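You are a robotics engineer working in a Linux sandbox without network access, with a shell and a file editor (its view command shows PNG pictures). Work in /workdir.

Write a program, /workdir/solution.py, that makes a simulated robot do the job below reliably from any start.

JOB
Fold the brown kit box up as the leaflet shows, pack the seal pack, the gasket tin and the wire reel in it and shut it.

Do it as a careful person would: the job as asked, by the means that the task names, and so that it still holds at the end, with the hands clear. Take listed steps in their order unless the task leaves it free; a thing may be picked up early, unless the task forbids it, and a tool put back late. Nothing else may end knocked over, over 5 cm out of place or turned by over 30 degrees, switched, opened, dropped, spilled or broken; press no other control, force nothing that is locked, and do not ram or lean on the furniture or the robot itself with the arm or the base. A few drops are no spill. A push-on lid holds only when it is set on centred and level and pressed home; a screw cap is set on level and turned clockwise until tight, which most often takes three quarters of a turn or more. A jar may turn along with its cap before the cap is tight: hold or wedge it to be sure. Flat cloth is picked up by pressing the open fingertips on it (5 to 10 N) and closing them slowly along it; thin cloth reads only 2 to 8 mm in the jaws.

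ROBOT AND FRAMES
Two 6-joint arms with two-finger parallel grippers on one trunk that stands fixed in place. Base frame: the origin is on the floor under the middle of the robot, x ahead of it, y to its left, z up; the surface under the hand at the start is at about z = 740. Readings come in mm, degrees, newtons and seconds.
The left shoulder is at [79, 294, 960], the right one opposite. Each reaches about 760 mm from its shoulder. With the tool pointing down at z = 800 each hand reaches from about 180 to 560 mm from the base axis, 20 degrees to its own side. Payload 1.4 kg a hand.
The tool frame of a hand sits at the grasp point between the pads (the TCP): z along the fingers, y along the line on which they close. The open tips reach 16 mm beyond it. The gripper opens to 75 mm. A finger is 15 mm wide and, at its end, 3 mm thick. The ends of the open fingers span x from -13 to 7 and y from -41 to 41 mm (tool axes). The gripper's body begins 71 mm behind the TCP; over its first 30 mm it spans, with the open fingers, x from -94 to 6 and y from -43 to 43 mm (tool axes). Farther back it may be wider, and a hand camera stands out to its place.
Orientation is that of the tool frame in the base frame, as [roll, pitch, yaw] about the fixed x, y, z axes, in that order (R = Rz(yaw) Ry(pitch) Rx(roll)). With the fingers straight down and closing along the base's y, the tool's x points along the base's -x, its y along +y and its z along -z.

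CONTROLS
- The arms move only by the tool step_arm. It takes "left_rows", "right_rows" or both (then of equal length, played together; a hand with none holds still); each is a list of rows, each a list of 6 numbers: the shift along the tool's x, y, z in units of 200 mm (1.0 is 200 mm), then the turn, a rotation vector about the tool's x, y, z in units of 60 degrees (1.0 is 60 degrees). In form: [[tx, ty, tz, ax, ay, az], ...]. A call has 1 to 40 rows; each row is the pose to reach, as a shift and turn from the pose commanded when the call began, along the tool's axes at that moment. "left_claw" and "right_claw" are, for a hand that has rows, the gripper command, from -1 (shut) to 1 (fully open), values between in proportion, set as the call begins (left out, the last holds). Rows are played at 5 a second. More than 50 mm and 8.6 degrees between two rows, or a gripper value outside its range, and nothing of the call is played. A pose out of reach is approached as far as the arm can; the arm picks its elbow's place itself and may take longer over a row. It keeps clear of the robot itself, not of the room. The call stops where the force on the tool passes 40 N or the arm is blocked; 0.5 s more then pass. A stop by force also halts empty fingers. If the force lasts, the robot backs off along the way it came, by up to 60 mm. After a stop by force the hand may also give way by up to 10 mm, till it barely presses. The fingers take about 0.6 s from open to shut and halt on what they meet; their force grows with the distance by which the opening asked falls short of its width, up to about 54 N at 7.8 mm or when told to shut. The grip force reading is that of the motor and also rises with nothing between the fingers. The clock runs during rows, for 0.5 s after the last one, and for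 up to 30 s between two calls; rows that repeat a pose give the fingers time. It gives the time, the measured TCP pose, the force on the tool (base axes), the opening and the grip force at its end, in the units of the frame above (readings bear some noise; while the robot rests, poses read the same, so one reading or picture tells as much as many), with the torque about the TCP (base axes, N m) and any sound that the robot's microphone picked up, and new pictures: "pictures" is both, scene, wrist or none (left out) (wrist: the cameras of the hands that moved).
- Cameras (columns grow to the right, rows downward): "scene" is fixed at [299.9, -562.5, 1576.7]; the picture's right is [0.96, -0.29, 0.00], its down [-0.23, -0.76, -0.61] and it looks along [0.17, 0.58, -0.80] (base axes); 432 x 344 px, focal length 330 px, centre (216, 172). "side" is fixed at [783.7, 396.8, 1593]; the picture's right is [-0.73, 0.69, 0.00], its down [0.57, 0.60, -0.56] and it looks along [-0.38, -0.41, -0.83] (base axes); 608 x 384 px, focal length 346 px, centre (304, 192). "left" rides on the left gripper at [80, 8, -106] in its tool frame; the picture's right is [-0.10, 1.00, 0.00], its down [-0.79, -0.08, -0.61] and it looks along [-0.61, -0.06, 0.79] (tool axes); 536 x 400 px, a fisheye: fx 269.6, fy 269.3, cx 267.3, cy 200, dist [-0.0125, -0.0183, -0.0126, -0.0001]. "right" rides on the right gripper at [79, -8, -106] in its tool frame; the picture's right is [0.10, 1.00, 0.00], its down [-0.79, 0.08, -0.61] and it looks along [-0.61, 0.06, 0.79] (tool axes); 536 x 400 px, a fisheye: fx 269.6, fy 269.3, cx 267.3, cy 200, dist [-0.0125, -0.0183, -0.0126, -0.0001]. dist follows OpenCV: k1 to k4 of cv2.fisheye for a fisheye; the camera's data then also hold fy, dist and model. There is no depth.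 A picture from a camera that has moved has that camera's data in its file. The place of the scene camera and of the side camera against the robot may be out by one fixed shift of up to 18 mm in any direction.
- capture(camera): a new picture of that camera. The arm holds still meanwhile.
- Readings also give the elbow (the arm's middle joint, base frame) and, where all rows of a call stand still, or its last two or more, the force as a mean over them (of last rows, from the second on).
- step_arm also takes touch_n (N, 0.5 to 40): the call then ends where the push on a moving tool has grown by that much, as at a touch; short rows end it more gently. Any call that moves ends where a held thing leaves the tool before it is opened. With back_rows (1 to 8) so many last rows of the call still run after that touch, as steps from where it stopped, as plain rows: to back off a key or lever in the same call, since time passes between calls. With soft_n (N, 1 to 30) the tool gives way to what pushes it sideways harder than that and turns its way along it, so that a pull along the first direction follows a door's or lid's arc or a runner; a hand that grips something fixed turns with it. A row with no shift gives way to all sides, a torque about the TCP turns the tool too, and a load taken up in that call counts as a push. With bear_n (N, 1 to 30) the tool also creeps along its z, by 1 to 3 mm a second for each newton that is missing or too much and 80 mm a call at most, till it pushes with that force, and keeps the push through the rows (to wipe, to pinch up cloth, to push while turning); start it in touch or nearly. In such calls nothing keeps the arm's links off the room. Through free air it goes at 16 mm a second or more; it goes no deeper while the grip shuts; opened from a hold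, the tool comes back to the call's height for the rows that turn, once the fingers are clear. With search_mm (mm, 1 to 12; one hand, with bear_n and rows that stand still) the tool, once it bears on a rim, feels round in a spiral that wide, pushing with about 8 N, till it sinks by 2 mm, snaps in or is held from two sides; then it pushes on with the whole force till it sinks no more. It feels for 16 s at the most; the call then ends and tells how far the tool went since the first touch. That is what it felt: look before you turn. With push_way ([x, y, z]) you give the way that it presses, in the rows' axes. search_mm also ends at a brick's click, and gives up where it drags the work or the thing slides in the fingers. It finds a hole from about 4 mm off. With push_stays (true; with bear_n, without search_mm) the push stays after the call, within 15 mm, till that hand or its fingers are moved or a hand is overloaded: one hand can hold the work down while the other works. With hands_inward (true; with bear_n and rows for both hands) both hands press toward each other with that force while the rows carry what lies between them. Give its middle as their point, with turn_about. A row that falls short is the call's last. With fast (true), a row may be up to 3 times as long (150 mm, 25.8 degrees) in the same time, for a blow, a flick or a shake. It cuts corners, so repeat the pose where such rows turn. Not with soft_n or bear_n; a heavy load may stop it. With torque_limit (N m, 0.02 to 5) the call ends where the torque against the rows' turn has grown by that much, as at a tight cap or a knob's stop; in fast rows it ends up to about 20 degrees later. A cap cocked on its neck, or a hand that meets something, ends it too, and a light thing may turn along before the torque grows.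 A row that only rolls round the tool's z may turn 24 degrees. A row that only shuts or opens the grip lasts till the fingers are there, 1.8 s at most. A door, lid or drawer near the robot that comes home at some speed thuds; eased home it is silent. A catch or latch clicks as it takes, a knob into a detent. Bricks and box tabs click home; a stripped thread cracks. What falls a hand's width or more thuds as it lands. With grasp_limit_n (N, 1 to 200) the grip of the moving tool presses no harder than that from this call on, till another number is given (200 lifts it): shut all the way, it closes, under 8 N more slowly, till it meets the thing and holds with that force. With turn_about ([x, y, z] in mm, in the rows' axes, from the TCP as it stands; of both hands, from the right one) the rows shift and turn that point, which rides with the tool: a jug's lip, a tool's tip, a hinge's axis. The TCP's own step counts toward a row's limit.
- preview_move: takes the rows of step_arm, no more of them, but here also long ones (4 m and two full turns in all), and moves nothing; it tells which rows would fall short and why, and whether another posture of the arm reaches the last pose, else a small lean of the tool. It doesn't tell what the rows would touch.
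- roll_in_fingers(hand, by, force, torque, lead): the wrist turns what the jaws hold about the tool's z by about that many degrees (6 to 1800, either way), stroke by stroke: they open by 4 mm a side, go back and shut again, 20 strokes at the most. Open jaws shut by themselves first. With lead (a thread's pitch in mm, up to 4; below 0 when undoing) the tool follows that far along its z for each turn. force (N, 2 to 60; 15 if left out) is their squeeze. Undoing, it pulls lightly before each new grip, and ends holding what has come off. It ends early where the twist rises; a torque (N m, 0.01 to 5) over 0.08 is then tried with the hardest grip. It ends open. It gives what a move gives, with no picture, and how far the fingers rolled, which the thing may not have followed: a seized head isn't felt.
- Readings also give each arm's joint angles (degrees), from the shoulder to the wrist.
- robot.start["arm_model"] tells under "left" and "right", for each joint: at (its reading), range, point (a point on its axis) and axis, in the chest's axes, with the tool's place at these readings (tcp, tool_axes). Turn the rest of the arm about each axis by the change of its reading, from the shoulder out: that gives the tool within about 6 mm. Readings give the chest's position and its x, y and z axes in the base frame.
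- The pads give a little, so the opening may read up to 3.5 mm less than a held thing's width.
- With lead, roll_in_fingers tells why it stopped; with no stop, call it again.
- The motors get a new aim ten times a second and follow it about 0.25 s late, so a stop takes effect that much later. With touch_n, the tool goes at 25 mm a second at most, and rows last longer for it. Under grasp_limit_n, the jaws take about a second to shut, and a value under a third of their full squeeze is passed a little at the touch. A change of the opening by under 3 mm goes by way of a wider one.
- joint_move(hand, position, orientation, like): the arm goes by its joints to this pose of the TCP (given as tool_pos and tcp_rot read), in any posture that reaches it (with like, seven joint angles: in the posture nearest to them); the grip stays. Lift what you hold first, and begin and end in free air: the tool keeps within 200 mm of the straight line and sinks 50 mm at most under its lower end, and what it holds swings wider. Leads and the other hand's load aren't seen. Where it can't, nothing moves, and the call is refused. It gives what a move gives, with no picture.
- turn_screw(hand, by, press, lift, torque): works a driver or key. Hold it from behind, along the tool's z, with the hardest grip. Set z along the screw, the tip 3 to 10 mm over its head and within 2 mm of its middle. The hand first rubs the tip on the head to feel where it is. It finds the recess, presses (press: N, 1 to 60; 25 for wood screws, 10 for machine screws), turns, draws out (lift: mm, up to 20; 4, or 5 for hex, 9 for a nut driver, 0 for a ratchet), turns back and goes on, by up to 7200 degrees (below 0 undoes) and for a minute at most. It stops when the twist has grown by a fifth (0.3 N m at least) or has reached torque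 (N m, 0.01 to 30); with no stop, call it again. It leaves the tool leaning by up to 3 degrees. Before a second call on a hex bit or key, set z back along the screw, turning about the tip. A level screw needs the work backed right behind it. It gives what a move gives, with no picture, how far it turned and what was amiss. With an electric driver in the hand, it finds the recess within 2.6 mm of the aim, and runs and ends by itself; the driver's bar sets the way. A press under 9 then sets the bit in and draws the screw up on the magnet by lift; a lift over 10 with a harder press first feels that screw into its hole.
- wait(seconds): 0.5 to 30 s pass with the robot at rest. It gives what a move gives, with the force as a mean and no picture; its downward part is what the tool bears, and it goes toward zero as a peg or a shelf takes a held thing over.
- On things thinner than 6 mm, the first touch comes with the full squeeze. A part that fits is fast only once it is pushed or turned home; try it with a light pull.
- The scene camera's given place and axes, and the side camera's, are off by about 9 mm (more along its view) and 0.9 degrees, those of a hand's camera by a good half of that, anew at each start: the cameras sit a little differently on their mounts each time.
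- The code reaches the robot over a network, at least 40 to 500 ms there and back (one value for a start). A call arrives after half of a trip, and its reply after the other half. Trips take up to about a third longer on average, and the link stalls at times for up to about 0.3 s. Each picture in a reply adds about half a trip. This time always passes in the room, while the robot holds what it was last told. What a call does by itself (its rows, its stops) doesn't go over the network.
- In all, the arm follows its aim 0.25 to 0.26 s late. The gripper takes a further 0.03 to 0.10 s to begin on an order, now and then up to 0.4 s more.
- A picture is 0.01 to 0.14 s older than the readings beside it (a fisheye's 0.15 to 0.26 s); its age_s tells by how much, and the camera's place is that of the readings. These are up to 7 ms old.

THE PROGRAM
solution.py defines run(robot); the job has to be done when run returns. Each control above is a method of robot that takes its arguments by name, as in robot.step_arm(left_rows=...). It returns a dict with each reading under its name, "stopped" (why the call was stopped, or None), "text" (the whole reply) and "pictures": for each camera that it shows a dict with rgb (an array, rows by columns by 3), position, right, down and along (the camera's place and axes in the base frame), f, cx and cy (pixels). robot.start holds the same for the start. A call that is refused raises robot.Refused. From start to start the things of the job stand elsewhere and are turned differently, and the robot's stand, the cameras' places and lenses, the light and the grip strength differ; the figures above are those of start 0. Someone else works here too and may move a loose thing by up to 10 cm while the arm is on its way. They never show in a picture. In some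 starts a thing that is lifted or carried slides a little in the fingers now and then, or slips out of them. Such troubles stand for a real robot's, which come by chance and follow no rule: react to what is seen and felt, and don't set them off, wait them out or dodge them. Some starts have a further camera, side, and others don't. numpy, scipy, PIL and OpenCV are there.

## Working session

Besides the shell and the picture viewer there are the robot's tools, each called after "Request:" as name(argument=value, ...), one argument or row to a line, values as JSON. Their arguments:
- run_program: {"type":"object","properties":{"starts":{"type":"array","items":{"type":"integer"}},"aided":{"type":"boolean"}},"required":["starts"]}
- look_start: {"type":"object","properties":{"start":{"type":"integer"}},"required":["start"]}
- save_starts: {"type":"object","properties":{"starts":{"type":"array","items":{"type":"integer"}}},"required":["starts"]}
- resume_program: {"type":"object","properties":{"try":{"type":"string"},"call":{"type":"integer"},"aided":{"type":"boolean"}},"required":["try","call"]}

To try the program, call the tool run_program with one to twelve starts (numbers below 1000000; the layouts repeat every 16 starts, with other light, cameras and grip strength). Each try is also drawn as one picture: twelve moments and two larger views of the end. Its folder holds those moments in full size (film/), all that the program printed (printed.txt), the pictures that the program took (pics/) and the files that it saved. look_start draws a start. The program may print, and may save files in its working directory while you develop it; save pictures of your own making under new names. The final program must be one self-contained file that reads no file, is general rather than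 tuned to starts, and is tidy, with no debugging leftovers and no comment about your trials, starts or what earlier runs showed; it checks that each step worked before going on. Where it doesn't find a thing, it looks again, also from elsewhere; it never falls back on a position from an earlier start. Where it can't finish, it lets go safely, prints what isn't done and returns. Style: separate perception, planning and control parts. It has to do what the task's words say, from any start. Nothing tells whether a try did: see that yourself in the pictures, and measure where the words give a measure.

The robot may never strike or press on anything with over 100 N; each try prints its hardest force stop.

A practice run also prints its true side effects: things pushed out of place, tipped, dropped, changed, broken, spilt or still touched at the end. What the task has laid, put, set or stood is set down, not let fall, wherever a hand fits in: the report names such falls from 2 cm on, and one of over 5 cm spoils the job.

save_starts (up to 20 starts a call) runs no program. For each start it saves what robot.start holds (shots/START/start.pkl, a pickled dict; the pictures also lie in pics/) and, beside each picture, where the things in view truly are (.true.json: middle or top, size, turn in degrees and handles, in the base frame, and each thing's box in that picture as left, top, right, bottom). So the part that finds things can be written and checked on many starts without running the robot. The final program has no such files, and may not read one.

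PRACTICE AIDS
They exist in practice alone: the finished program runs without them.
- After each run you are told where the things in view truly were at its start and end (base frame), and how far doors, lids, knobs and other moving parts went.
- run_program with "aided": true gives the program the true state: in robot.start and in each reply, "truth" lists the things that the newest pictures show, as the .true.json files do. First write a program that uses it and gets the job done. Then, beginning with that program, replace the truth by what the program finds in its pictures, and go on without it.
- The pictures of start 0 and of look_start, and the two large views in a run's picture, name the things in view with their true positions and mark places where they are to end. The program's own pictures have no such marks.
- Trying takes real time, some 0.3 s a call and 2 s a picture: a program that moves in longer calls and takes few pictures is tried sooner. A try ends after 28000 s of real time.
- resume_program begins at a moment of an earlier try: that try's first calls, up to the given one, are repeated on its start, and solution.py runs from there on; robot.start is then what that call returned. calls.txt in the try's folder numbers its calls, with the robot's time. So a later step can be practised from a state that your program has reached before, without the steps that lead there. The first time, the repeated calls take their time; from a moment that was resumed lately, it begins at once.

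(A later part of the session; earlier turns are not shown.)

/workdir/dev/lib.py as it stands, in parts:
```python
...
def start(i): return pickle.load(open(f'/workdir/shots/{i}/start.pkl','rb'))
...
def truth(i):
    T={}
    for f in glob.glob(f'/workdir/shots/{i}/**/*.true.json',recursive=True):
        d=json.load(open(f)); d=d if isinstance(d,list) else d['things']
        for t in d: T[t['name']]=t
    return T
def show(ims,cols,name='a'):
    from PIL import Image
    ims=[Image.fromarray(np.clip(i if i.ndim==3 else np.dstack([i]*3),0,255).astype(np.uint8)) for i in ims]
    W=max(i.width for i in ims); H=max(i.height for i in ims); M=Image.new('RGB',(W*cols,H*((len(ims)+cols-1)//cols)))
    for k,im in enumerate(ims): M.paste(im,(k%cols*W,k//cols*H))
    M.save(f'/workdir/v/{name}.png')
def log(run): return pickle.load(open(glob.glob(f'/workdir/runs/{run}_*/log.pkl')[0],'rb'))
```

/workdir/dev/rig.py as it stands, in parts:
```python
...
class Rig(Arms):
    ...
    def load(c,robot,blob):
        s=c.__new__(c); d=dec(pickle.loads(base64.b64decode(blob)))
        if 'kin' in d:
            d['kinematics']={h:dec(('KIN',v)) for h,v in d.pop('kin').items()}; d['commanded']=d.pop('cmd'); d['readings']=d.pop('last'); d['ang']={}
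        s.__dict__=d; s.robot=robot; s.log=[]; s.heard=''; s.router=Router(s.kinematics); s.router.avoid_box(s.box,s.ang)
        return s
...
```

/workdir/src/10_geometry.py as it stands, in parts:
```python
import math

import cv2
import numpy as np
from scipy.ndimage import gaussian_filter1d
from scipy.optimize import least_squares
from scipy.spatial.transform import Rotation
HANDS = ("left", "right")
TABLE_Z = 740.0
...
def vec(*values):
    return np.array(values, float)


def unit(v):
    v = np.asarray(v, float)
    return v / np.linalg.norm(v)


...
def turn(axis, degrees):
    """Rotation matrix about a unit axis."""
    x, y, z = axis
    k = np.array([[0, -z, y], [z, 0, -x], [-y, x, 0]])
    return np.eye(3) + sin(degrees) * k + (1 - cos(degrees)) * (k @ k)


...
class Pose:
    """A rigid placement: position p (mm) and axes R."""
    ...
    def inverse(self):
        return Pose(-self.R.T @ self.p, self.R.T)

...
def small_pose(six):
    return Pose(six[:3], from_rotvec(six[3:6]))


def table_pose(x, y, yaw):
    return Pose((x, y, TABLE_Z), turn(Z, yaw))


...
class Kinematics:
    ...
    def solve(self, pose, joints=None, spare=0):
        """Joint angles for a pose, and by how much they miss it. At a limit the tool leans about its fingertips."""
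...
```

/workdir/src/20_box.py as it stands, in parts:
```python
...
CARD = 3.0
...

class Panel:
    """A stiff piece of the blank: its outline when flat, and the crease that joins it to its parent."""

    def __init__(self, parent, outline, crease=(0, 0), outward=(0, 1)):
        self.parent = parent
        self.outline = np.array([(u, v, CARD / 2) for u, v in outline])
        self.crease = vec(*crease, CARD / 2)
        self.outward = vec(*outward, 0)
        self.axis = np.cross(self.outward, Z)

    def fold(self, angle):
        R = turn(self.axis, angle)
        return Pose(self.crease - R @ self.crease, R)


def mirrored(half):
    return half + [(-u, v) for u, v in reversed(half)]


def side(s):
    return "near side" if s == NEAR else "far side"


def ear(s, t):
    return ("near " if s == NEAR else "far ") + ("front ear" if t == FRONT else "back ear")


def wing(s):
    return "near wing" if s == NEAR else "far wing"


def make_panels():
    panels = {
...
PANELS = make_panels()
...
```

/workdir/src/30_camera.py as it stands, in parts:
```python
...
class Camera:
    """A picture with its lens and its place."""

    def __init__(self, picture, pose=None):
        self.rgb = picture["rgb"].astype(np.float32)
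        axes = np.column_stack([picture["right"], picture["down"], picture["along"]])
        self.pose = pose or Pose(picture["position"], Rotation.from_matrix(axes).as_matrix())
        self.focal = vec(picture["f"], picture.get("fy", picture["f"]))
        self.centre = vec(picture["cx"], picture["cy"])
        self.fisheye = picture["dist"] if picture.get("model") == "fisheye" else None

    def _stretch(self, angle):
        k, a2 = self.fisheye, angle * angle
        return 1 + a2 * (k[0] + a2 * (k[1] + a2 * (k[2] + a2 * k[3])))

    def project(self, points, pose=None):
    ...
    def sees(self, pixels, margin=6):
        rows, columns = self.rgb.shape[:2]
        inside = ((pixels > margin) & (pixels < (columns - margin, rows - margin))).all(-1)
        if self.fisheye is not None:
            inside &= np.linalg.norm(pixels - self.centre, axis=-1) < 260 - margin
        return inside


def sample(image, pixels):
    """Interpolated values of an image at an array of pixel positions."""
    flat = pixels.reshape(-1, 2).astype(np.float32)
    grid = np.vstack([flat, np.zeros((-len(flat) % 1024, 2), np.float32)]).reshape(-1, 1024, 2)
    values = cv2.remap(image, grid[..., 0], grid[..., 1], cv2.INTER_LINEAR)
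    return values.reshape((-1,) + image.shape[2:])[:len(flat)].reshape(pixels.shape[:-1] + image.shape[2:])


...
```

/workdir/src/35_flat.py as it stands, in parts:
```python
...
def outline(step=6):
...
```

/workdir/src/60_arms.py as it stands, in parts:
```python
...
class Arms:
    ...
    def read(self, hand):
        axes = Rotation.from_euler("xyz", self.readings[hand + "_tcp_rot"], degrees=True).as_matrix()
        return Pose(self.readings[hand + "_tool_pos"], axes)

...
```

```bash
cd /workdir; cat > /tmp/m.py <<'E'
exec(open('/workdir/dev/lib.py').read())
ims=[]
for i in (0,3,6,9):
    s=start(i); p=s['pictures']; print(i,list(p),[np.round(p[k]['position']) for k in p])
    for k in ('scene','left','right'): ims.append(p[k]['rgb'])
show(ims,3)
E
python3 /tmp/m.py; ls runs | tr '\n' ' '; for r in runs/*; do [ -f $r/log.pkl ] && python3 -c "
import pickle,sys,collections
L=pickle.load(open('$r/log.pkl','rb')); print('$r'[5:8],dict(collections.Counter(e['cam'] for e in L)),end='; ')"; done
```

```text
0 ['scene', 'right', 'left', 'side'] [array([ 300., -562., 1577.]), array([ 245.,  -94., 1056.]), array([ 262.,  207., 1058.]), array([ 784.,  397., 1593.])]
3 ['scene', 'right', 'left', 'side'] [array([ 850., -747., 1393.]), array([ 232., -346., 1123.]), array([ 192.,   28., 1060.]), array([-220., 1137., 1784.])]
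6 ['scene', 'right', 'left', 'side'] [array([ 158., -780., 1324.]), array([ 272., -191., 1056.]), array([ 280.,  175., 1057.]), array([ 961., -213., 1500.])]
9 ['scene', 'right', 'left', 'side'] [array([ 169., -538., 1567.]), array([ 180.,  -91., 1122.]), array([ 215.,  167., 1104.]), array([ 925.,  227., 1567.])]
002_start12 003_start12 003_start4 004_start12 005_start12 006_start12 007_start12 008_start12 009_start12 010_start12 011_start12 012_start12 013_start12 014_start12 015_start12 016_start12 017_start12 018_start12 019_start12 020_start12 021_start12 022_start12 023_start12 024_start12 025_start12 026_start12 027_start12 028_start12 029_start12 030_start12 031_start12 032_start12 033_start12 034_start12 035_start12 036_start12 037_start12 038_start12 039_start12 040_start12 041_start12 042_start12 043_start12 044_start12 045_start12 046_start12 047_start12 048_start12 049_start12 050_start12 051_start12 052_start12 053_start12 021 {'side': 5}; 022 {'side': 8}; 023 {'side': 4}; 024 {'side': 9}; 025 {'side': 10, 'right': 2, 'scene': 1}; 026 {'side': 10, 'right': 2, 'scene': 1}; 027 {'side': 12, 'right': 2, 'scene': 1}; 028 {'side': 6, 'left': 2}; 029 {'side': 32, 'left': 2}; 030 {'side': 14, 'left': 1, 'right': 1}; 031 {'side': 18, 'left': 1, 'right': 1}; 032 {'side': 3}; 033 {'side': 12}; 034 {'side': 3}; 035 {'side': 13, 'left': 3, 'right': 1}; 036 {'side': 9, 'left': 2, 'right': 1}; 037 {'side': 10, 'left': 2, 'right': 1}; 038 {'side': 14, 'right': 3}; 039 {'side': 20, 'right': 6}; 040 {'side': 21, 'right': 13, 'scene': 2, 'left': 5}; 041 {'side': 23, 'right': 17, 'left': 15}; 042 {'side': 25, 'right': 17, 'left': 15}; 043 {'side': 13, 'right': 13}; 044 {'right': 20, 'scene': 1, 'side': 29}; 045 {}; 046 {'side': 1, 'right': 1}; 047 {'side': 30, 'right': 21, 'scene':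 1, 'left': 1}; 048 {'side': 32, 'right': 15}; 049 {'side': 14, 'right': 10, 'scene': 1}; 050 {'side': 18, 'left': 14, 'right': 1}; 051 {'side': 6, 'left': 12, 'right': 1}; 052 {'side': 5, 'left': 12, 'right': 1}; 053 {'side': 5, 'left': 11, 'right': 1}; Traceback (most recent call last):
  File "<string>", line 3, in <module>
    L=pickle.load(open('runs/004_start12/log.pkl','rb')); print('runs/004_start12'[5:8],dict(collections.Counter(e['cam'] for e in L)),end='; ')
                                                                                             ~~~~~~~~~~~~~~~~~~~^^^^^^^^^^^^^^^^^^^^^
    self.update(iterable, **kwds)
    ~~~~~~~~~~~^^^^^^^^^^^^^^^^^^
    _count_elements(self, iterable)
    ~~~~~~~~~~~~~~~^^^^^^^^^^^^^^^^
  File "<string>", line 3, in <genexpr>
    L=pickle.load(open('runs/004_start12/log.pkl','rb')); print('runs/004_start12'[5:8],dict(collections.Counter(e['cam'] for e in L)),end='; ')
                                                                                                                 ~^^^^^^^
TypeError: tuple indices must be integers or slices, not str
Traceback (most recent call last):
  File "<string>", line 3, in <module>
    L=pickle.load(open('runs/005_start12/log.pkl','rb')); print('runs/005_start12'[5:8],dict(collections.Counter(e['cam'] for e in L)),end='; ')
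                                                                                             ~~~~~~~~~~~~~~~~~~~^^^^^^^^^^^^^^^^^^^^^
  File "<string>", line 3, in <genexpr>
    L=pickle.load(open('runs/005_start12/log.pkl','rb')); print('runs/005_start12'[5:8],dict(collections.Counter(e['cam'] for e in L)),end='; ')
                                                                                                                 ~^^^^^^^
TypeError: tuple indices must be integers or slices, not str
Traceback (most recent call last):
  File "<string>", line 3, in <module>
    L=pickle.load(open('runs/006_start12/log.pkl','rb')); print('runs/006_start12'[5:8],dict(collections.Counter(e['cam'] for e in L)),end='; ')
                                                                                             ~~~~~~~~~~~~~~~~~~~^^^^^^^^^^^^^^^^^^^^^
  File "<string>", line 3, in <genexpr>
    L=pickle.load(open('runs/006_start12/log.pkl','rb')); print('runs/006_start12'[5:8],dict(collections.Counter(e['cam'] for e in L)),end='; ')
                                                                                                                 ~^^^^^^^
TypeError: tuple indices must be integers or slices, not str
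Traceback (most recent call last):
  File "<string>", line 3, in <module>
    L=pickle.load(open('runs/007_start12/log.pkl','rb')); print('runs/007_start12'[5:8],dict(collections.Counter(e['cam'] for e in L)),end='; ')
                                                                                             ~~~~~~~~~~~~~~~~~~~^^^^^^^^^^^^^^^^^^^^^
  File "<string>", line 3, in <genexpr>
    L=pickle.load(open('runs/007_start12/log.pkl','rb')); print('runs/007_start12'[5:8],dict(collections.Counter(e['cam'] for e in L)),end='; ')
                                                                                                                 ~^^^^^^^
TypeError: tuple indices must be integers or slices, not str
Traceback (most recent call last):
  File "<string>", line 3, in <module>
    L=pickle.load(open('runs/008_start12/log.pkl','rb')); print('runs/008_start12'[5:8],dict(collections.Counter(e['cam'] for e in L)),end='; ')
                                                                                             ~~~~~~~~~~~~~~~~~~~^^^^^^^^^^^^^^^^^^^^^
  File "<string>", line 3, in <genexpr>
    L=pickle.load(open('runs/008_start12/log.pkl','rb')); print('runs/008_start12'[5:8],dict(collections.Counter(e['cam'] for e in L)),end='; ')
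                                                                                                                 ~^^^^^^^
TypeError: tuple indices must be integers or slices, not str
Traceback (most recent call last):
  File "<string>", line 3, in <module>
    L=pickle.load(open('runs/009_start12/log.pkl','rb')); print('runs/009_start12'[5:8],dict(collections.Counter(e['cam'] for e in L)),end='; ')
                                                                                             ~~~~~~~~~~~~~~~~~~~^^^^^^^^^^^^^^^^^^^^^
  File "<string>", line 3, in <genexpr>
    L=pickle.load(open('runs/009_start12/log.pkl','rb')); print('runs/009_start12'[5:8],dict(collections.Counter(e['cam'] for e in L)),end='; ')
                                                                                                                 ~^^^^^^^
TypeError: tuple indices must be integers or slices, not str
Traceback (most recent call last):
  File "<string>", line 3, in <module>
    L=pickle.load(open('runs/010_start12/log.pkl','rb')); print('runs/010_start12'[5:8],dict(collections.Counter(e['cam'] for e in L)),end='; ')
                                                                                             ~~~~~~~~~~~~~~~~~~~^^^^^^^^^^^^^^^^^^^^^
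  File "<string>", line 3, in <genexpr>
    L=pickle.load(open('runs/010_start12/log.pkl','rb')); print('runs/010_start12'[5:8],dict(collections.Counter(e['cam'] for e in L)),end='; ')
                                                                                                                 ~^^^^^^^
TypeError: tuple indices must be integers or slices, not str
Traceback (most recent call last):
  File "<string>", line 3, in <module>
    L=pickle.load(open('runs/011_start12/log.pkl','rb')); print('runs/011_start12'[5:8],dict(collections.Counter(e['cam'] for e in L)),end='; ')
                                                                                             ~~~~~~~~~~~~~~~~~~~^^^^^^^^^^^^^^^^^^^^^
  File "<string>", line 3, in <genexpr>
    L=pickle.load(open('runs/011_start12/log.pkl','rb')); print('runs/011_start12'[5:8],dict(collections.Counter(e['cam'] for e in L)),end='; ')
                                                                                                                 ~^^^^^^^
TypeError: tuple indices must be integers or slices, not str
Traceback (most recent call last):
  File "<string>", line 3, in <module>
    L=pickle.load(open('runs/012_start12/log.pkl','rb')); print('runs/012_start12'[5:8],dict(collections.Counter(e['cam'] for e in L)),end='; ')
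                                                                                             ~~~~~~~~~~~~~~~~~~~^^^^^^^^^^^^^^^^^^^^^
  File "<string>", line 3, in <genexpr>
    L=pickle.load(open('runs/012_start12/log.pkl','rb')); print('runs/012_start12'[5:8],dict(collections.Counter(e['cam'] for e in L)),end='; ')
                                                                                                                 ~^^^^^^^
TypeError: tuple indices must be integers or slices, not str
Traceback (most recent call last):
  File "<string>", line 3, in <module>
    L=pickle.load(open('runs/013_start12/log.pkl','rb')); print('runs/013_start12'[5:8],dict(collections.Counter(e['cam'] for e in L)),end='; ')
                                                                                             ~~~~~~~~~~~~~~~~~~~^^^^^^^^^^^^^^^^^^^^^
  File "<string>", line 3, in <genexpr>
    L=pickle.load(open('runs/013_start12/log.pkl','rb')); print('runs/013_start12'[5:8],dict(collections.Counter(e['cam'] for e in L)),end='; ')
                                                                                                                 ~^^^^^^^
TypeError: tuple indices must be integers or slices, not str
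Traceback (most recent call last):
  File "<string>", line 3, in <module>
    L=pickle.load(open('runs/014_start12/log.pkl','rb')); print('runs/014_start12'[5:8],dict(collections.Counter(e['cam'] for e in L)),end='; ')
                                                                                             ~~~~~~~~~~~~~~~~~~~^^^^^^^^^^^^^^^^^^^^^
  File "<string>", line 3, in <genexpr>
    L=pickle.load(open('runs/014_start12/log.pkl','rb')); print('runs/014_start12'[5:8],dict(collections.Counter(e['cam'] for e in L)),end='; ')
                                                                                                                 ~^^^^^^^
TypeError: tuple indices must be integers or slices, not str
Traceback (most recent call last):
  File "<string>", line 3, in <module>
    L=pickle.load(open('runs/015_start12/log.pkl','rb')); print('runs/015_start12'[5:8],dict(collections.Counter(e['cam'] for e in L)),end='; ')
                                                                                             ~~~~~~~~~~~~~~~~~~~^^^^^^^^^^^^^^^^^^^^^
  File "<string>", line 3, in <genexpr>
    L=pickle.load(open('runs/015_start12/log.pkl','rb')); print('runs/015_start12'[5:8],dict(collections.Counter(e['cam'] for e in L)),end='; ')
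                                                                                                                 ~^^^^^^^
TypeError: tuple indices must be integers or slices, not str
Traceback (most recent call last):
  File "<string>", line 3, in <module>
    L=pickle.load(open('runs/016_start12/log.pkl','rb')); print('runs/016_start12'[5:8],dict(collections.Counter(e['cam'] for e in L)),end='; ')
                                                                                             ~~~~~~~~~~~~~~~~~~~^^^^^^^^^^^^^^^^^^^^^
  File "<string>", line 3, in <genexpr>
    L=pickle.load(open('runs/016_start12/log.pkl','rb')); print('runs/016_start12'[5:8],dict(collections.Counter(e['cam'] for e in L)),end='; ')
                                                                                                                 ~^^^^^^^
TypeError: tuple indices must be integers or slices, not str
Traceback (most recent call last):
  File "<string>", line 3, in <module>
    L=pickle.load(open('runs/017_start12/log.pkl','rb')); print('runs/017_start12'[5:8],dict(collections.Counter(e['cam'] for e in L)),end='; ')
                                                                                             ~~~~~~~~~~~~~~~~~~~^^^^^^^^^^^^^^^^^^^^^
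  File "<string>", line 3, in <genexpr>
    L=pickle.load(open('runs/017_start12/log.pkl','rb')); print('runs/017_start12'[5:8],dict(collections.Counter(e['cam'] for e in L)),end='; ')
                                                                                                                 ~^^^^^^^
TypeError: tuple indices must be integers or slices, not str
Traceback (most recent call last):
  File "<string>", line 3, in <module>
    L=pickle.load(open('runs/018_start12/log.pkl','rb')); print('runs/018_start12'[5:8],dict(collections.Counter(e['cam'] for e in L)),end='; ')
                                                                                             ~~~~~~~~~~~~~~~~~~~^^^^^^^^^^^^^^^^^^^^^
  File "<string>", line 3, in <genexpr>
    L=pickle.load(open('runs/018_start12/log.pkl','rb')); print('runs/018_start12'[5:8],dict(collections.Counter(e['cam'] for e in L)),end='; ')
                                                                                                                 ~^^^^^^^
TypeError: tuple indices must be integers or slices, not str
Traceback (most recent call last):
  File "<string>", line 3, in <module>
    L=pickle.load(open('runs/019_start12/log.pkl','rb')); print('runs/019_start12'[5:8],dict(collections.Counter(e['cam'] for e in L)),end='; ')
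                                                                                             ~~~~~~~~~~~~~~~~~~~^^^^^^^^^^^^^^^^^^^^^
  File "<string>", line 3, in <genexpr>
    L=pickle.load(open('runs/019_start12/log.pkl','rb')); print('runs/019_start12'[5:8],dict(collections.Counter(e['cam'] for e in L)),end='; ')
                                                                                                                 ~^^^^^^^
TypeError: tuple indices must be integers or slices, not str
Traceback (most recent call last):
  File "<string>", line 3, in <module>
    L=pickle.load(open('runs/020_start12/log.pkl','rb')); print('runs/020_start12'[5:8],dict(collections.Counter(e['cam'] for e in L)),end='; ')
                                                                                             ~~~~~~~~~~~~~~~~~~~^^^^^^^^^^^^^^^^^^^^^
  File "<string>", line 3, in <genexpr>
    L=pickle.load(open('runs/020_start12/log.pkl','rb')); print('runs/020_start12'[5:8],dict(collections.Counter(e['cam'] for e in L)),end='; ')
                                                                                                                 ~^^^^^^^
TypeError: tuple indices must be integers or slices, not str
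```

View /workdir/v/a.png

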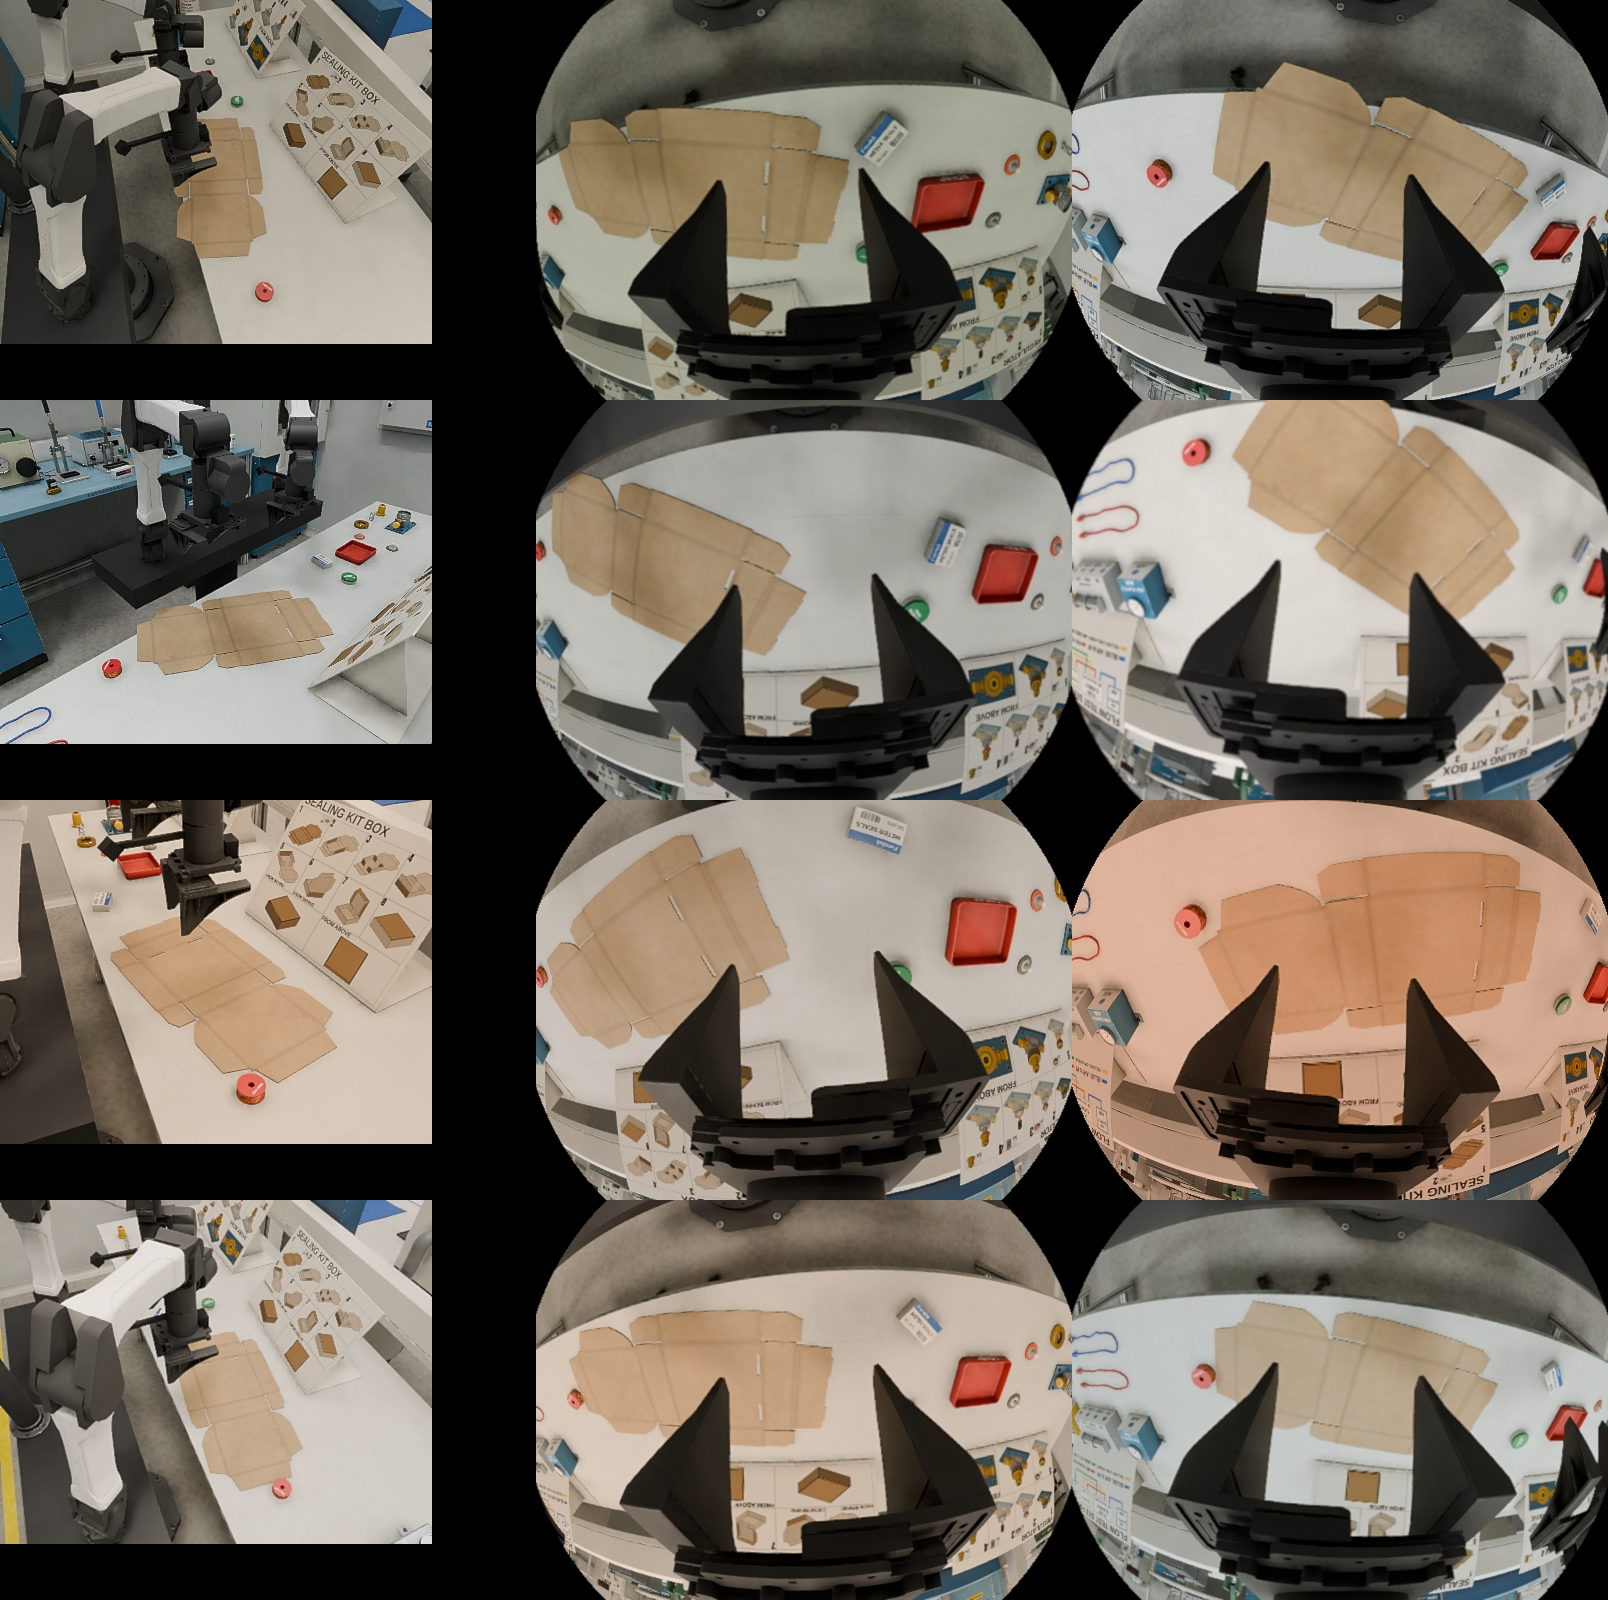

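```bash
cd /workdir; cat > /tmp/m.py <<'E'
exec(open('/workdir/dev/lib.py').read())
ims=[]
for r,k in (('027',-1),('029',-1),('031',-1),('031',0),('035',-1),('037',-1),('038',-1),('043',-1),('049',0)):
    L=[e for e in log(r) if e['cam'] in HANDS]; e=L[k]; ims.append(e['pic']['rgb']); print(r,e['call'],e['cam'])
show(ims,3)
E
python3 /tmp/m.py
```

```text
027 55 right
029 141 left
031 199 right
031 170 left
035 239 right
037 265 right
038 326 right
043 370 right
049 373 right
```

View /workdir/v/a.png

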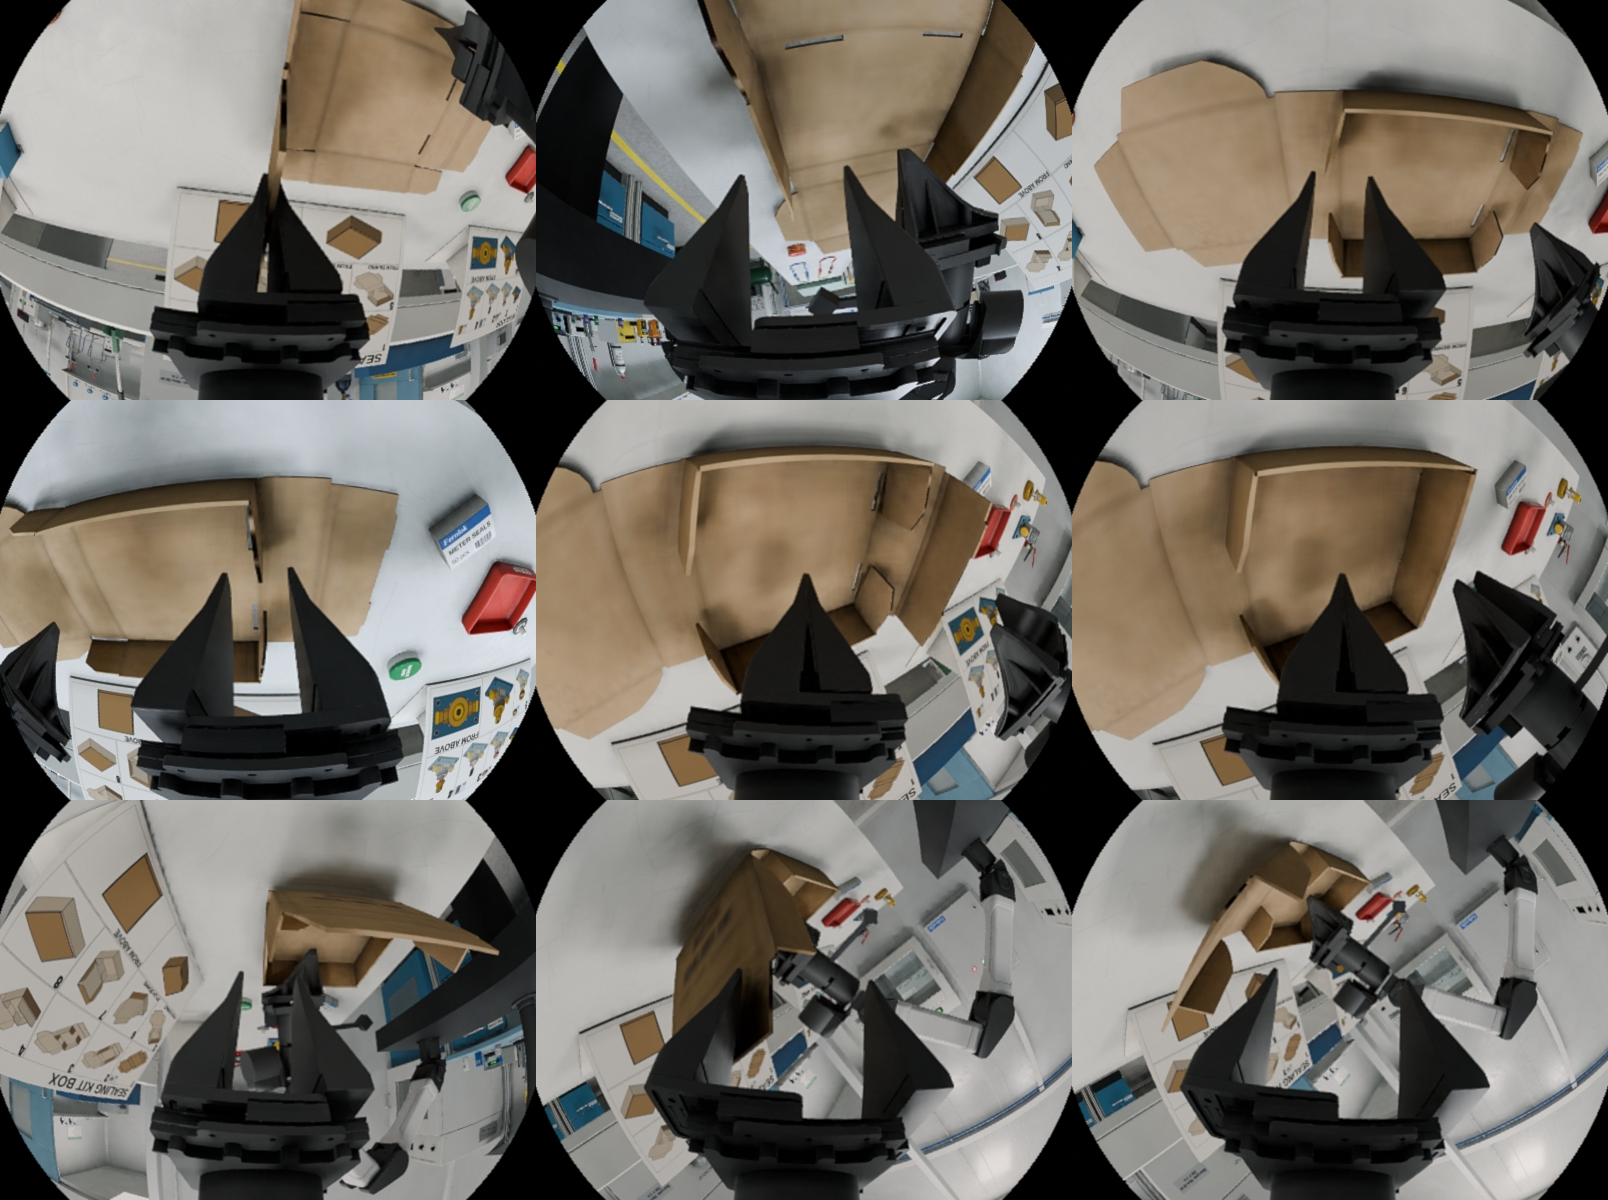

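```bash
cd /workdir; mv src/35_flat.py old/35_flat.py; python3 - <<'E'
s=open('src/20_box.py').read()
a=s.index('class Panel:'); b=s.index('def mirrored')
s=s[:a]+'''class Panel:
    """A stiff piece of the blank: its outline when flat (anticlockwise), and the crease that joins it to its parent."""

    def __init__(self, parent, outline, crease=(0, 0), outward=(0, 1)):
        self.parent = parent
        self.outline = np.array([(u, v, CARD / 2) for u, v in outline])
        self.crease = vec(*crease, CARD / 2)
        self.axis = np.cross(vec(*outward, 0), Z)
        self.rim, self.rim_normals = rim_points(self.outline, 5)
        hull = self.outline[cv2.convexHull(self.outline[:, :2].astype(np.float32), returnPoints=False)[:, 0]]
        self.normals = np.array([unit(np.cross(b - a, Z)) for a, b in zip(hull, np.roll(hull, -1, 0))])
        self.extents = (self.normals * hull).sum(1)

    def fold(self, angle):
        R = turn(self.axis, angle)
        return Pose(self.crease - R @ self.crease, R)

    def covers(self, points):
        return (points @ self.normals.T < self.extents).all(-1)


def rim_points(outline, spacing):
    """Points along the sides of a level polygon, and the outward direction at each."""
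    points, normals = [], []
    for a, b in zip(outline, np.roll(outline, -1, 0)):
        count = round(np.linalg.norm(b - a) / spacing)
        points += [a + (b - a) * (k + 0.5) / count for k in range(count)]
        normals += [unit(np.cross(b - a, Z))] * count
    return np.array(points), np.array(normals)


'''+s[b:]
s=s.rstrip()+'''


class Box:
    """Where the box stands (x, y, yaw) and how far each crease is folded."""

    NAMES = ["x", "y", "yaw"] + [name for name in PANELS if name != "base"]

    def __init__(self, values):
        self.values = {name: float(values.get(name, 0)) for name in self.NAMES}
        self.pose = table_pose(self["x"], self["y"], self["yaw"])
        self.panels = {"base": self.pose}
        for name in self.NAMES[3:]:
            self.panels[name] = self.panels[PANELS[name].parent] @ PANELS[name].fold(self[name])

    def __getitem__(self, name):
        return self.values[name]

    def changed(self, values):
        return Box({**self.values, **values})

    def rates(self, name, points):
        """How fast points of a panel move with each of the box's values."""
        rates = np.zeros((len(self.NAMES), len(points), 3))
        rates[:3] = np.broadcast_arrays(X, Y, np.radians(np.cross(Z, points - self.pose.p)))
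        while name != "base":
            panel, pose = PANELS[name], self.panels[name]
            rates[self.NAMES.index(name)] = np.radians(np.cross(pose.R @ panel.axis, points - pose(panel.crease)))
            name = panel.parent
        return rates

    def first_hit(self, eye, points):
        """Where the ray from the eye through each point meets card first, as a share of the way to the point."""
        first = np.full(len(points), np.inf)
        for name, panel in PANELS.items():
            flat = self.panels[name].inverse()
            start, rays = flat(eye), flat(points) - flat(eye)
            share = (CARD / 2 - start[2]) / (rays[:, 2] + 1e-9)
            hit = (share > 0) & panel.covers(start + share[:, None] * rays)
            first[hit] = np.minimum(first, share)[hit]
        return first
'''
open('src/20_box.py','w').write(s)

s=open('src/30_camera.py').read()
s=s.replace('''    """A picture with its lens and its place."""

    def __init__(self, picture, pose=None):
        self.rgb = picture["rgb"].astype(np.float32)
''','''    """A picture with its lens and its place. Colours are balanced, so that the table is grey."""

    def __init__(self, picture, pose=None, white=(1, 1, 1), card_tint=0.3):
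        self.rgb = (picture["rgb"] / np.asarray(white)).astype(np.float32)
        self.card_tint = card_tint
        self.robot = np.zeros((0, 3)), np.zeros(0)
''')
s=s.replace('''    def _stretch(self, angle):''','''    @cached_property
    def tints(self):
        """Per pixel: the logarithms of red over blue and of red over green."""
        logs = np.log(cv2.GaussianBlur(self.rgb, (0, 0), 0.7) + 6)
        return logs[..., :1] - logs[..., :0:-1]

    @cached_property
    def card(self):
        """Per pixel: from 1 on brown card to -1 on anything else."""
        warm, red = self.tints[..., 0], self.tints[..., 1]
        brown = np.minimum(warm / self.card_tint, 1) * np.clip(2.5 - np.abs(red - 0.43 * warm) / (0.03 + 0.1 * np.abs(warm)), 0, 1)
        return np.clip((brown - 0.55) / 0.45, -1, 1).astype(np.float32)

    @cached_property
    def clear(self):
        """Per pixel: 1, or 0 where it is too dark to tell what is there."""
        return ((self.rgb.max(-1) > 58) | (self.tints[..., 0] > 0.5)).astype(np.float32)

    def _stretch(self, angle):''')
s=s.replace('''def sample(image, pixels):''','''    def shows(self, points):
        """Which points lie in the picture with no part of the robot before them."""
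        rays = points - self.pose.p
        lengths = np.linalg.norm(rays, axis=-1, keepdims=True)
        centres = self.robot[0] - self.pose.p
        along = np.clip((rays / lengths) @ centres.T, 0, lengths)
        nearest = (centres ** 2).sum(1) - 2 * along * ((rays / lengths) @ centres.T) + along ** 2
        return self.sees(self.project(points)) & (nearest > self.robot[1] ** 2).all(-1)

    def from_above(self, image, points, unseen=0):
        """An image's values where it shows these points."""
        pixels = self.project(points)
        values = sample(image, pixels)
        values[~self.sees(pixels)] = unseen
        return values


def level_grid(xs, ys, height):
    return np.stack(np.broadcast_arrays(xs[:, None], ys, TABLE_Z + height), -1)


def white_of(camera):
    """The colour cast of a camera, from the brightest of what it shows of the table."""
    colours = camera.from_above(camera.rgb, level_grid(np.arange(360, 580, 5), np.arange(-500, 400, 5), 0)).reshape(-1, 3)
    colours = colours[(colours.min(1) > 0) & (colours.max(1) < 250)]
    white = np.median(colours[colours.min(1) >= np.percentile(colours.min(1), 75)], 0)
    return white / white.mean()


def sample(image, pixels):''').replace('''        return inside


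    def shows''','''        return inside

    def shows''')
open('src/30_camera.py','w').write(s)
s=open('src/10_geometry.py').read()
s=s.replace('import math\n','import math\nfrom functools import cached_property\n').replace('from scipy.ndimage import gaussian_filter1d\n','')
open('src/10_geometry.py','w').write(s)
E
cat > src/33_fit.py <<'E'


def find_blank(cameras, yaws=range(-60, 61, 4), cell=4):
    """The flat blank that best matches the pictures, and how well it does (0 to 1)."""
    xs, ys = np.arange(-100, 950, cell), np.arange(-800, 700, cell)
    grid = level_grid(xs, ys, CARD)
    seen = sum(camera.from_above(camera.card * camera.clear, grid) for camera in cameras) / len(cameras)
    half, best = 350 // cell, (-np.inf,)
    for yaw in yaws:
        shape = np.zeros((2 * half + 1,) * 2, np.uint8)
        for panel in PANELS.values():
            cv2.fillPoly(shape, [np.round((panel.outline @ turn(Z, yaw).T)[:, 1::-1] / cell + half).astype(np.int32)], 1)
        pattern = 2.0 * shape - cv2.dilate(shape, np.ones((13, 13), np.uint8))
        scores = cv2.matchTemplate(seen, pattern.astype(np.float32), cv2.TM_CCORR) / np.abs(pattern).sum()
        row, column = np.unravel_index(scores.argmax(), scores.shape)
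        best = max(best, (scores.max(), xs[row + half], ys[column + half], yaw))
    return Box(dict(zip(("x", "y", "yaw"), best[1:]))), best[0]


def card_tint_of(camera, blank):
    """How much warmer than the table a camera shows the flat blank."""
    points = np.vstack([blank.pose(PANELS[name].rim - 25 * PANELS[name].rim_normals) for name in ("base", "lid")])
    tints = camera.from_above(camera.tints[..., 0] * camera.clear, points)
    return np.median(tints[tints > 0.12]) if (tints > 0.12).sum() > 20 else camera.card_tint


class Contour:
    """Points on the edges of a box's panels that a camera shows, with the outward direction in its picture."""

    def __init__(self, camera, box, eye):
        names, points, outward = [], [], []
        for name, panel in PANELS.items():
            pose = box.panels[name]
            rim, normals, face = pose(panel.rim), panel.rim_normals @ pose.R.T, pose.R[:, 2]
            across = np.cross(np.cross(face, normals), rim - eye.p)
            across *= (np.sign((across * normals).sum(1)) / np.linalg.norm(across, axis=1))[:, None]
            names += [name] * len(rim)
            points.append(rim + np.sign(across @ face)[:, None] * face * CARD / 2)
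            outward.append(across)
        names, points, outward = np.array(names), np.vstack(points), np.vstack(outward)
        distance = np.linalg.norm(points - eye.p, axis=1)
        beside = points + outward * (1 + 3 * distance / camera.focal[0])[:, None]
        hit = box.first_hit(eye.p, beside)
        shown = ((hit - 1) * distance > 8) & camera.shows(points)
        self.names, self.points, self.against_card = names[shown], points[shown], np.isfinite(hit[shown])
        self.pixels = camera.project(self.points, eye)
        slopes = np.stack([camera.project(self.points + step, eye) - self.pixels for step in np.eye(3)], -1)
        along = np.einsum("nij,nj->ni", slopes, np.cross(outward[shown], self.points - eye.p))
        self.normals = along[:, ::-1] * (1, -1) / np.linalg.norm(along, axis=1, keepdims=True)
        self.normals *= np.sign(np.einsum("ni,nij,nj->n", self.normals, slopes, outward[shown]))[:, None]
        self.gains = np.einsum("ni,nij->nj", self.normals, slopes)

    def offsets(self, camera, reach):
        """How many pixels farther out the nearest border of the card lies at each point; nan where there is none."""
        steps = np.arange(-reach - 3, reach + 3.5)
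        pixels = self.pixels[:, None] + steps[:, None] * self.normals[:, None]
        aside = 2 * self.normals[:, None, ::-1] * (1, -1)
        left, right = sample(camera.card, pixels + aside), sample(camera.card, pixels - aside)
        card = (left + right + 2 * sample(camera.card, pixels)) / 4
        clear = sample(camera.clear, pixels) > 0.5
        inner, outer = card[:, 2:-3], card[:, 3:-2]
        border = (inner > 0) & (outer <= 0) & (card[:, :-5] > 0.3) & (card[:, 5:] < -0.3) & clear[:, :-5] & clear[:, 5:]
        border &= np.abs(left - right)[:, 2:-3] < 1.3
        places = np.where(border, steps[2:-3] + inner / np.maximum(inner - outer, 1e-3), np.inf)
        nearest = places[np.arange(len(places)), np.abs(places).argmin(1)]
        return np.where(np.isfinite(nearest) & ~self.against_card, nearest, np.nan)


class Fit:
    """The box and the camera poses that best explain the card's borders in some pictures.

    The spreads tell how far the box's values (by name) and the cameras (mm, degrees) may be from what is expected.
    """

    NOISE = 2.5  # pixels; neighbouring points err alike

    def __init__(self, cameras, box, spreads, camera_spread=(1.5, 0.3), first=None, reaches=(40, 30, 20, 14, 10, 7, 5, 3, 3)):
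        self.cameras, self.expected, count = cameras, box, len(Box.NAMES)
        self.spreads = np.r_[[spreads.get(name, 0) for name in Box.NAMES], np.tile(np.repeat(camera_spread, 3), len(cameras))]
        self.state = np.zeros(len(self.spreads))
        if first is not None:
            self.state[:count] = [(first[name] - box[name]) / spreads.get(name, np.inf) for name in Box.NAMES]
        for reach in reaches:
            self.unpack()
            slopes, offsets = self.measure(reach)
            step = np.zeros(len(self.state))
            for _ in range(3):
                weights = 1 / (1 + ((offsets - slopes @ step) / (reach / 3)) ** 2) ** 2 / max(self.NOISE, reach / 1.5) ** 2
                self.information = slopes.T * weights @ slopes
                step = np.linalg.solve(self.information + np.eye(len(step)), slopes.T * weights @ offsets - self.state)
            self.state += step
        self.unpack()
        self.doubts = dict(zip(Box.NAMES, self.spreads * np.sqrt(np.diag(np.linalg.inv(self.information + np.eye(len(step)))))))

    def unpack(self):
        changes = self.state * self.spreads
        self.box = Box({name: self.expected[name] + change for name, change in zip(Box.NAMES, changes)})
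        self.eyes = [camera.pose @ small_pose(change) for camera, change in zip(self.cameras, changes[len(Box.NAMES):].reshape(-1, 6))]

    def measure(self, reach):
        """The offsets of the borders that are found, and how they change with the state."""
        count, all_slopes, all_offsets = len(Box.NAMES), [], []
        self.matched = self.missed = 0
        for k, (camera, eye) in enumerate(zip(self.cameras, self.eyes)):
            contour = Contour(camera, self.box, eye)
            offsets = contour.offsets(camera, reach)
            slopes = np.zeros((len(offsets), len(self.state)))
            for name in set(contour.names):
                own = contour.names == name
                slopes[own, :count] = (self.box.rates(name, contour.points[own]) * contour.gains[own]).sum(-1).T
            twist = np.radians(np.cross(contour.points - eye.p, contour.gains))
            slopes[:, count + 6 * k:count + 6 * k + 6] = -np.hstack([contour.gains @ eye.R, twist @ eye.R])
            found = np.isfinite(offsets)
            telling = ~contour.against_card & (sample(camera.clear, contour.pixels + 3 * contour.normals) > 0.5)
            self.matched += (np.abs(offsets) < 1.6).sum()
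            self.missed += (telling & ~(np.abs(offsets) < 1.6)).sum()
            all_slopes.append(slopes[found] * self.spreads)
            all_offsets.append(offsets[found])
        return np.vstack(all_slopes), np.concatenate(all_offsets)

    @property
    def quality(self):
        return self.matched / (self.matched + self.missed + 10)
E
cat >> dev/lib.py <<'E'
def draw(cam,box,eye=None,reach=3):
    im=np.clip(cam.rgb,0,255).astype(np.uint8).copy(); c=Contour(cam,box,eye or cam.pose); o=c.offsets(cam,reach)
    for p,a,k in zip(c.pixels,c.against_card,o):
        cv2.circle(im,(int(round(p[0]*4)),int(round(p[1]*4))),4,(0,80,255) if a else (0,200,0) if abs(k)<1.6 else (255,0,0),-1,cv2.LINE_AA,2)
    return im
def cardim(cam): return np.dstack([(cam.card+1)*127]*2+[np.where(cam.clear>0,(cam.card+1)*127,120)])
E
cat > /tmp/m.py <<'E'
exec(open('/workdir/dev/lib.py').read())
ims=[]
for i in range(16):
    s=start(i); T=truth(i)['brown kit box']; tb=vec(*T['centre'][:2],T['yaw']%360-180); out=f'{i} '
    t0=time.time()
    for k in ('left','right','scene'):
        p=s['pictures'][k]; w=white_of(Camera(p)); c=Camera(p,None,w); b,sc=find_blank([c]); t=card_tint_of(c,b); c=Camera(p,None,w,t)
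        f=Fit([c],b,{},(20,3),reaches=(12,8,5,3,3))
        out+=f"| {k[0]} {sc:.2f} {vec(b['x'],b['y'],b['yaw'])-tb} t{t:.2f} q{f.quality:.2f} {f.matched} "
        if i in (0,6,10): ims.append(draw(c,b,f.eyes[0]) if i!=6 else cardim(c))
    print(out,round(time.time()-t0,1))
show(ims,3)
E
python3 /tmp/m.py
```

```text
0 | l 0.78 [  6. -22.   2.] t0.39 q0.86 230 | r 0.73 [ 2. -2. -2.] t0.38 q0.83 195 | s 0.69 [22. 18. -2.] t0.38 q0.81 214  1.8
1 | l 0.07 [-124. -284.   52.] t0.30 q0.00 0 | r 0.54 [ 0.  8. -4.] t0.24 q0.91 253 | s 0.61 [ 0. 36.  0.] t0.24 q0.90 288  1.3
2 | l 0.76 [-22.  -2.  -2.] t0.33 q0.89 233 | r 0.78 [18.  6. -2.] t0.35 q0.84 240 | s 0.88 [ 2.  2. -2.] t0.34 q0.87 268  1.4
3 | l 0.72 [ 6. 11. -5.] t0.37 q0.90 217 | r 0.81 [ 6. 11. -1.] t0.37 q0.90 237 | s 0.91 [-2. 11.  3.] t0.37 q0.87 291  1.4
4 | l 0.84 [-13.  -5.   1.] t0.32 q0.90 285 | r 0.70 [11. 43. -3.] t0.34 q0.91 258 | s 0.87 [ 23. -21.   1.] t0.31 q0.81 254  1.4
5 | l 0.36 [ 6. -8.  3.] t0.27 q0.80 129 | r 0.67 [-6.  0. -1.] t0.30 q0.60 175 | s 0.75 [18. 44. -1.] t0.29 q0.63 200  1.2
6 | l 0.74 [  2. -12.   3.] t0.29 q0.89 258 | r 0.77 [-6. -8.  3.] t0.31 q0.89 273 | s 0.85 [-10.  20.  -1.] t0.31 q0.89 272  1.3
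7 | l 0.79 [-8.  0.  0.] t0.35 q0.90 237 | r 0.74 [ 8. -8. -4.] t0.35 q0.90 246 | s 0.94 [ -4. -16.   0.] t0.35 q0.89 290  1.4
8 | l 0.83 [-16. -10.  -6.] t0.34 q0.83 241 | r 0.84 [16. 10. -2.] t0.34 q0.87 257 | s 0.85 [-8. 42. -2.] t0.34 q0.71 203  1.5
9 | l 0.67 [ -7. -17.   0.] t0.27 q0.86 259 | r 0.65 [ 1. 31.  0.] t0.27 q0.87 242 | s 0.68 [ 9. 27.  0.] t0.27 q0.86 252  1.3
10 | l 0.61 [-3. -9. -2.] t0.26 q0.80 220 | r 0.54 [-23. -13.   2.] t0.26 q0.79 199 | s 0.70 [ 5. 19.  2.] t0.26 q0.83 266  1.3
11 | l 0.80 [-13. -11.   4.] t0.36 q0.93 250 | r 0.88 [-5.  1.  4.] t0.36 q0.86 257 | s 0.74 [-9. 17.  0.] t0.38 q0.82 235  1.2
12 | l 0.55 [ 28. -19.   7.] t0.26 q0.84 200 | r 0.68 [ 0.  5. -1.] t0.28 q0.91 260 | s 0.72 [12. -3. -1.] t0.27 q0.82 250  1.0
13 | l 0.70 [18.  5.  2.] t0.34 q0.80 185 | r 0.78 [14.  9. -2.] t0.36 q0.74 222 | s 0.88 [10.  5. -2.] t0.37 q0.88 257  1.6
14 | l 0.80 [ 0.  3. -1.] t0.35 q0.90 273 | r 0.74 [-16. -13.   3.] t0.34 q0.91 263 | s 0.88 [-12.  -9.  -1.] t0.35 q0.86 249  1.6
15 | l 0.78 [ 5. -7.  3.] t0.36 q0.90 239 | r 0.79 [-11. -15.  -1.] t0.37 q0.84 232 | s 0.85 [ 9. 13. -1.] t0.38 q0.82 246  1.4
```

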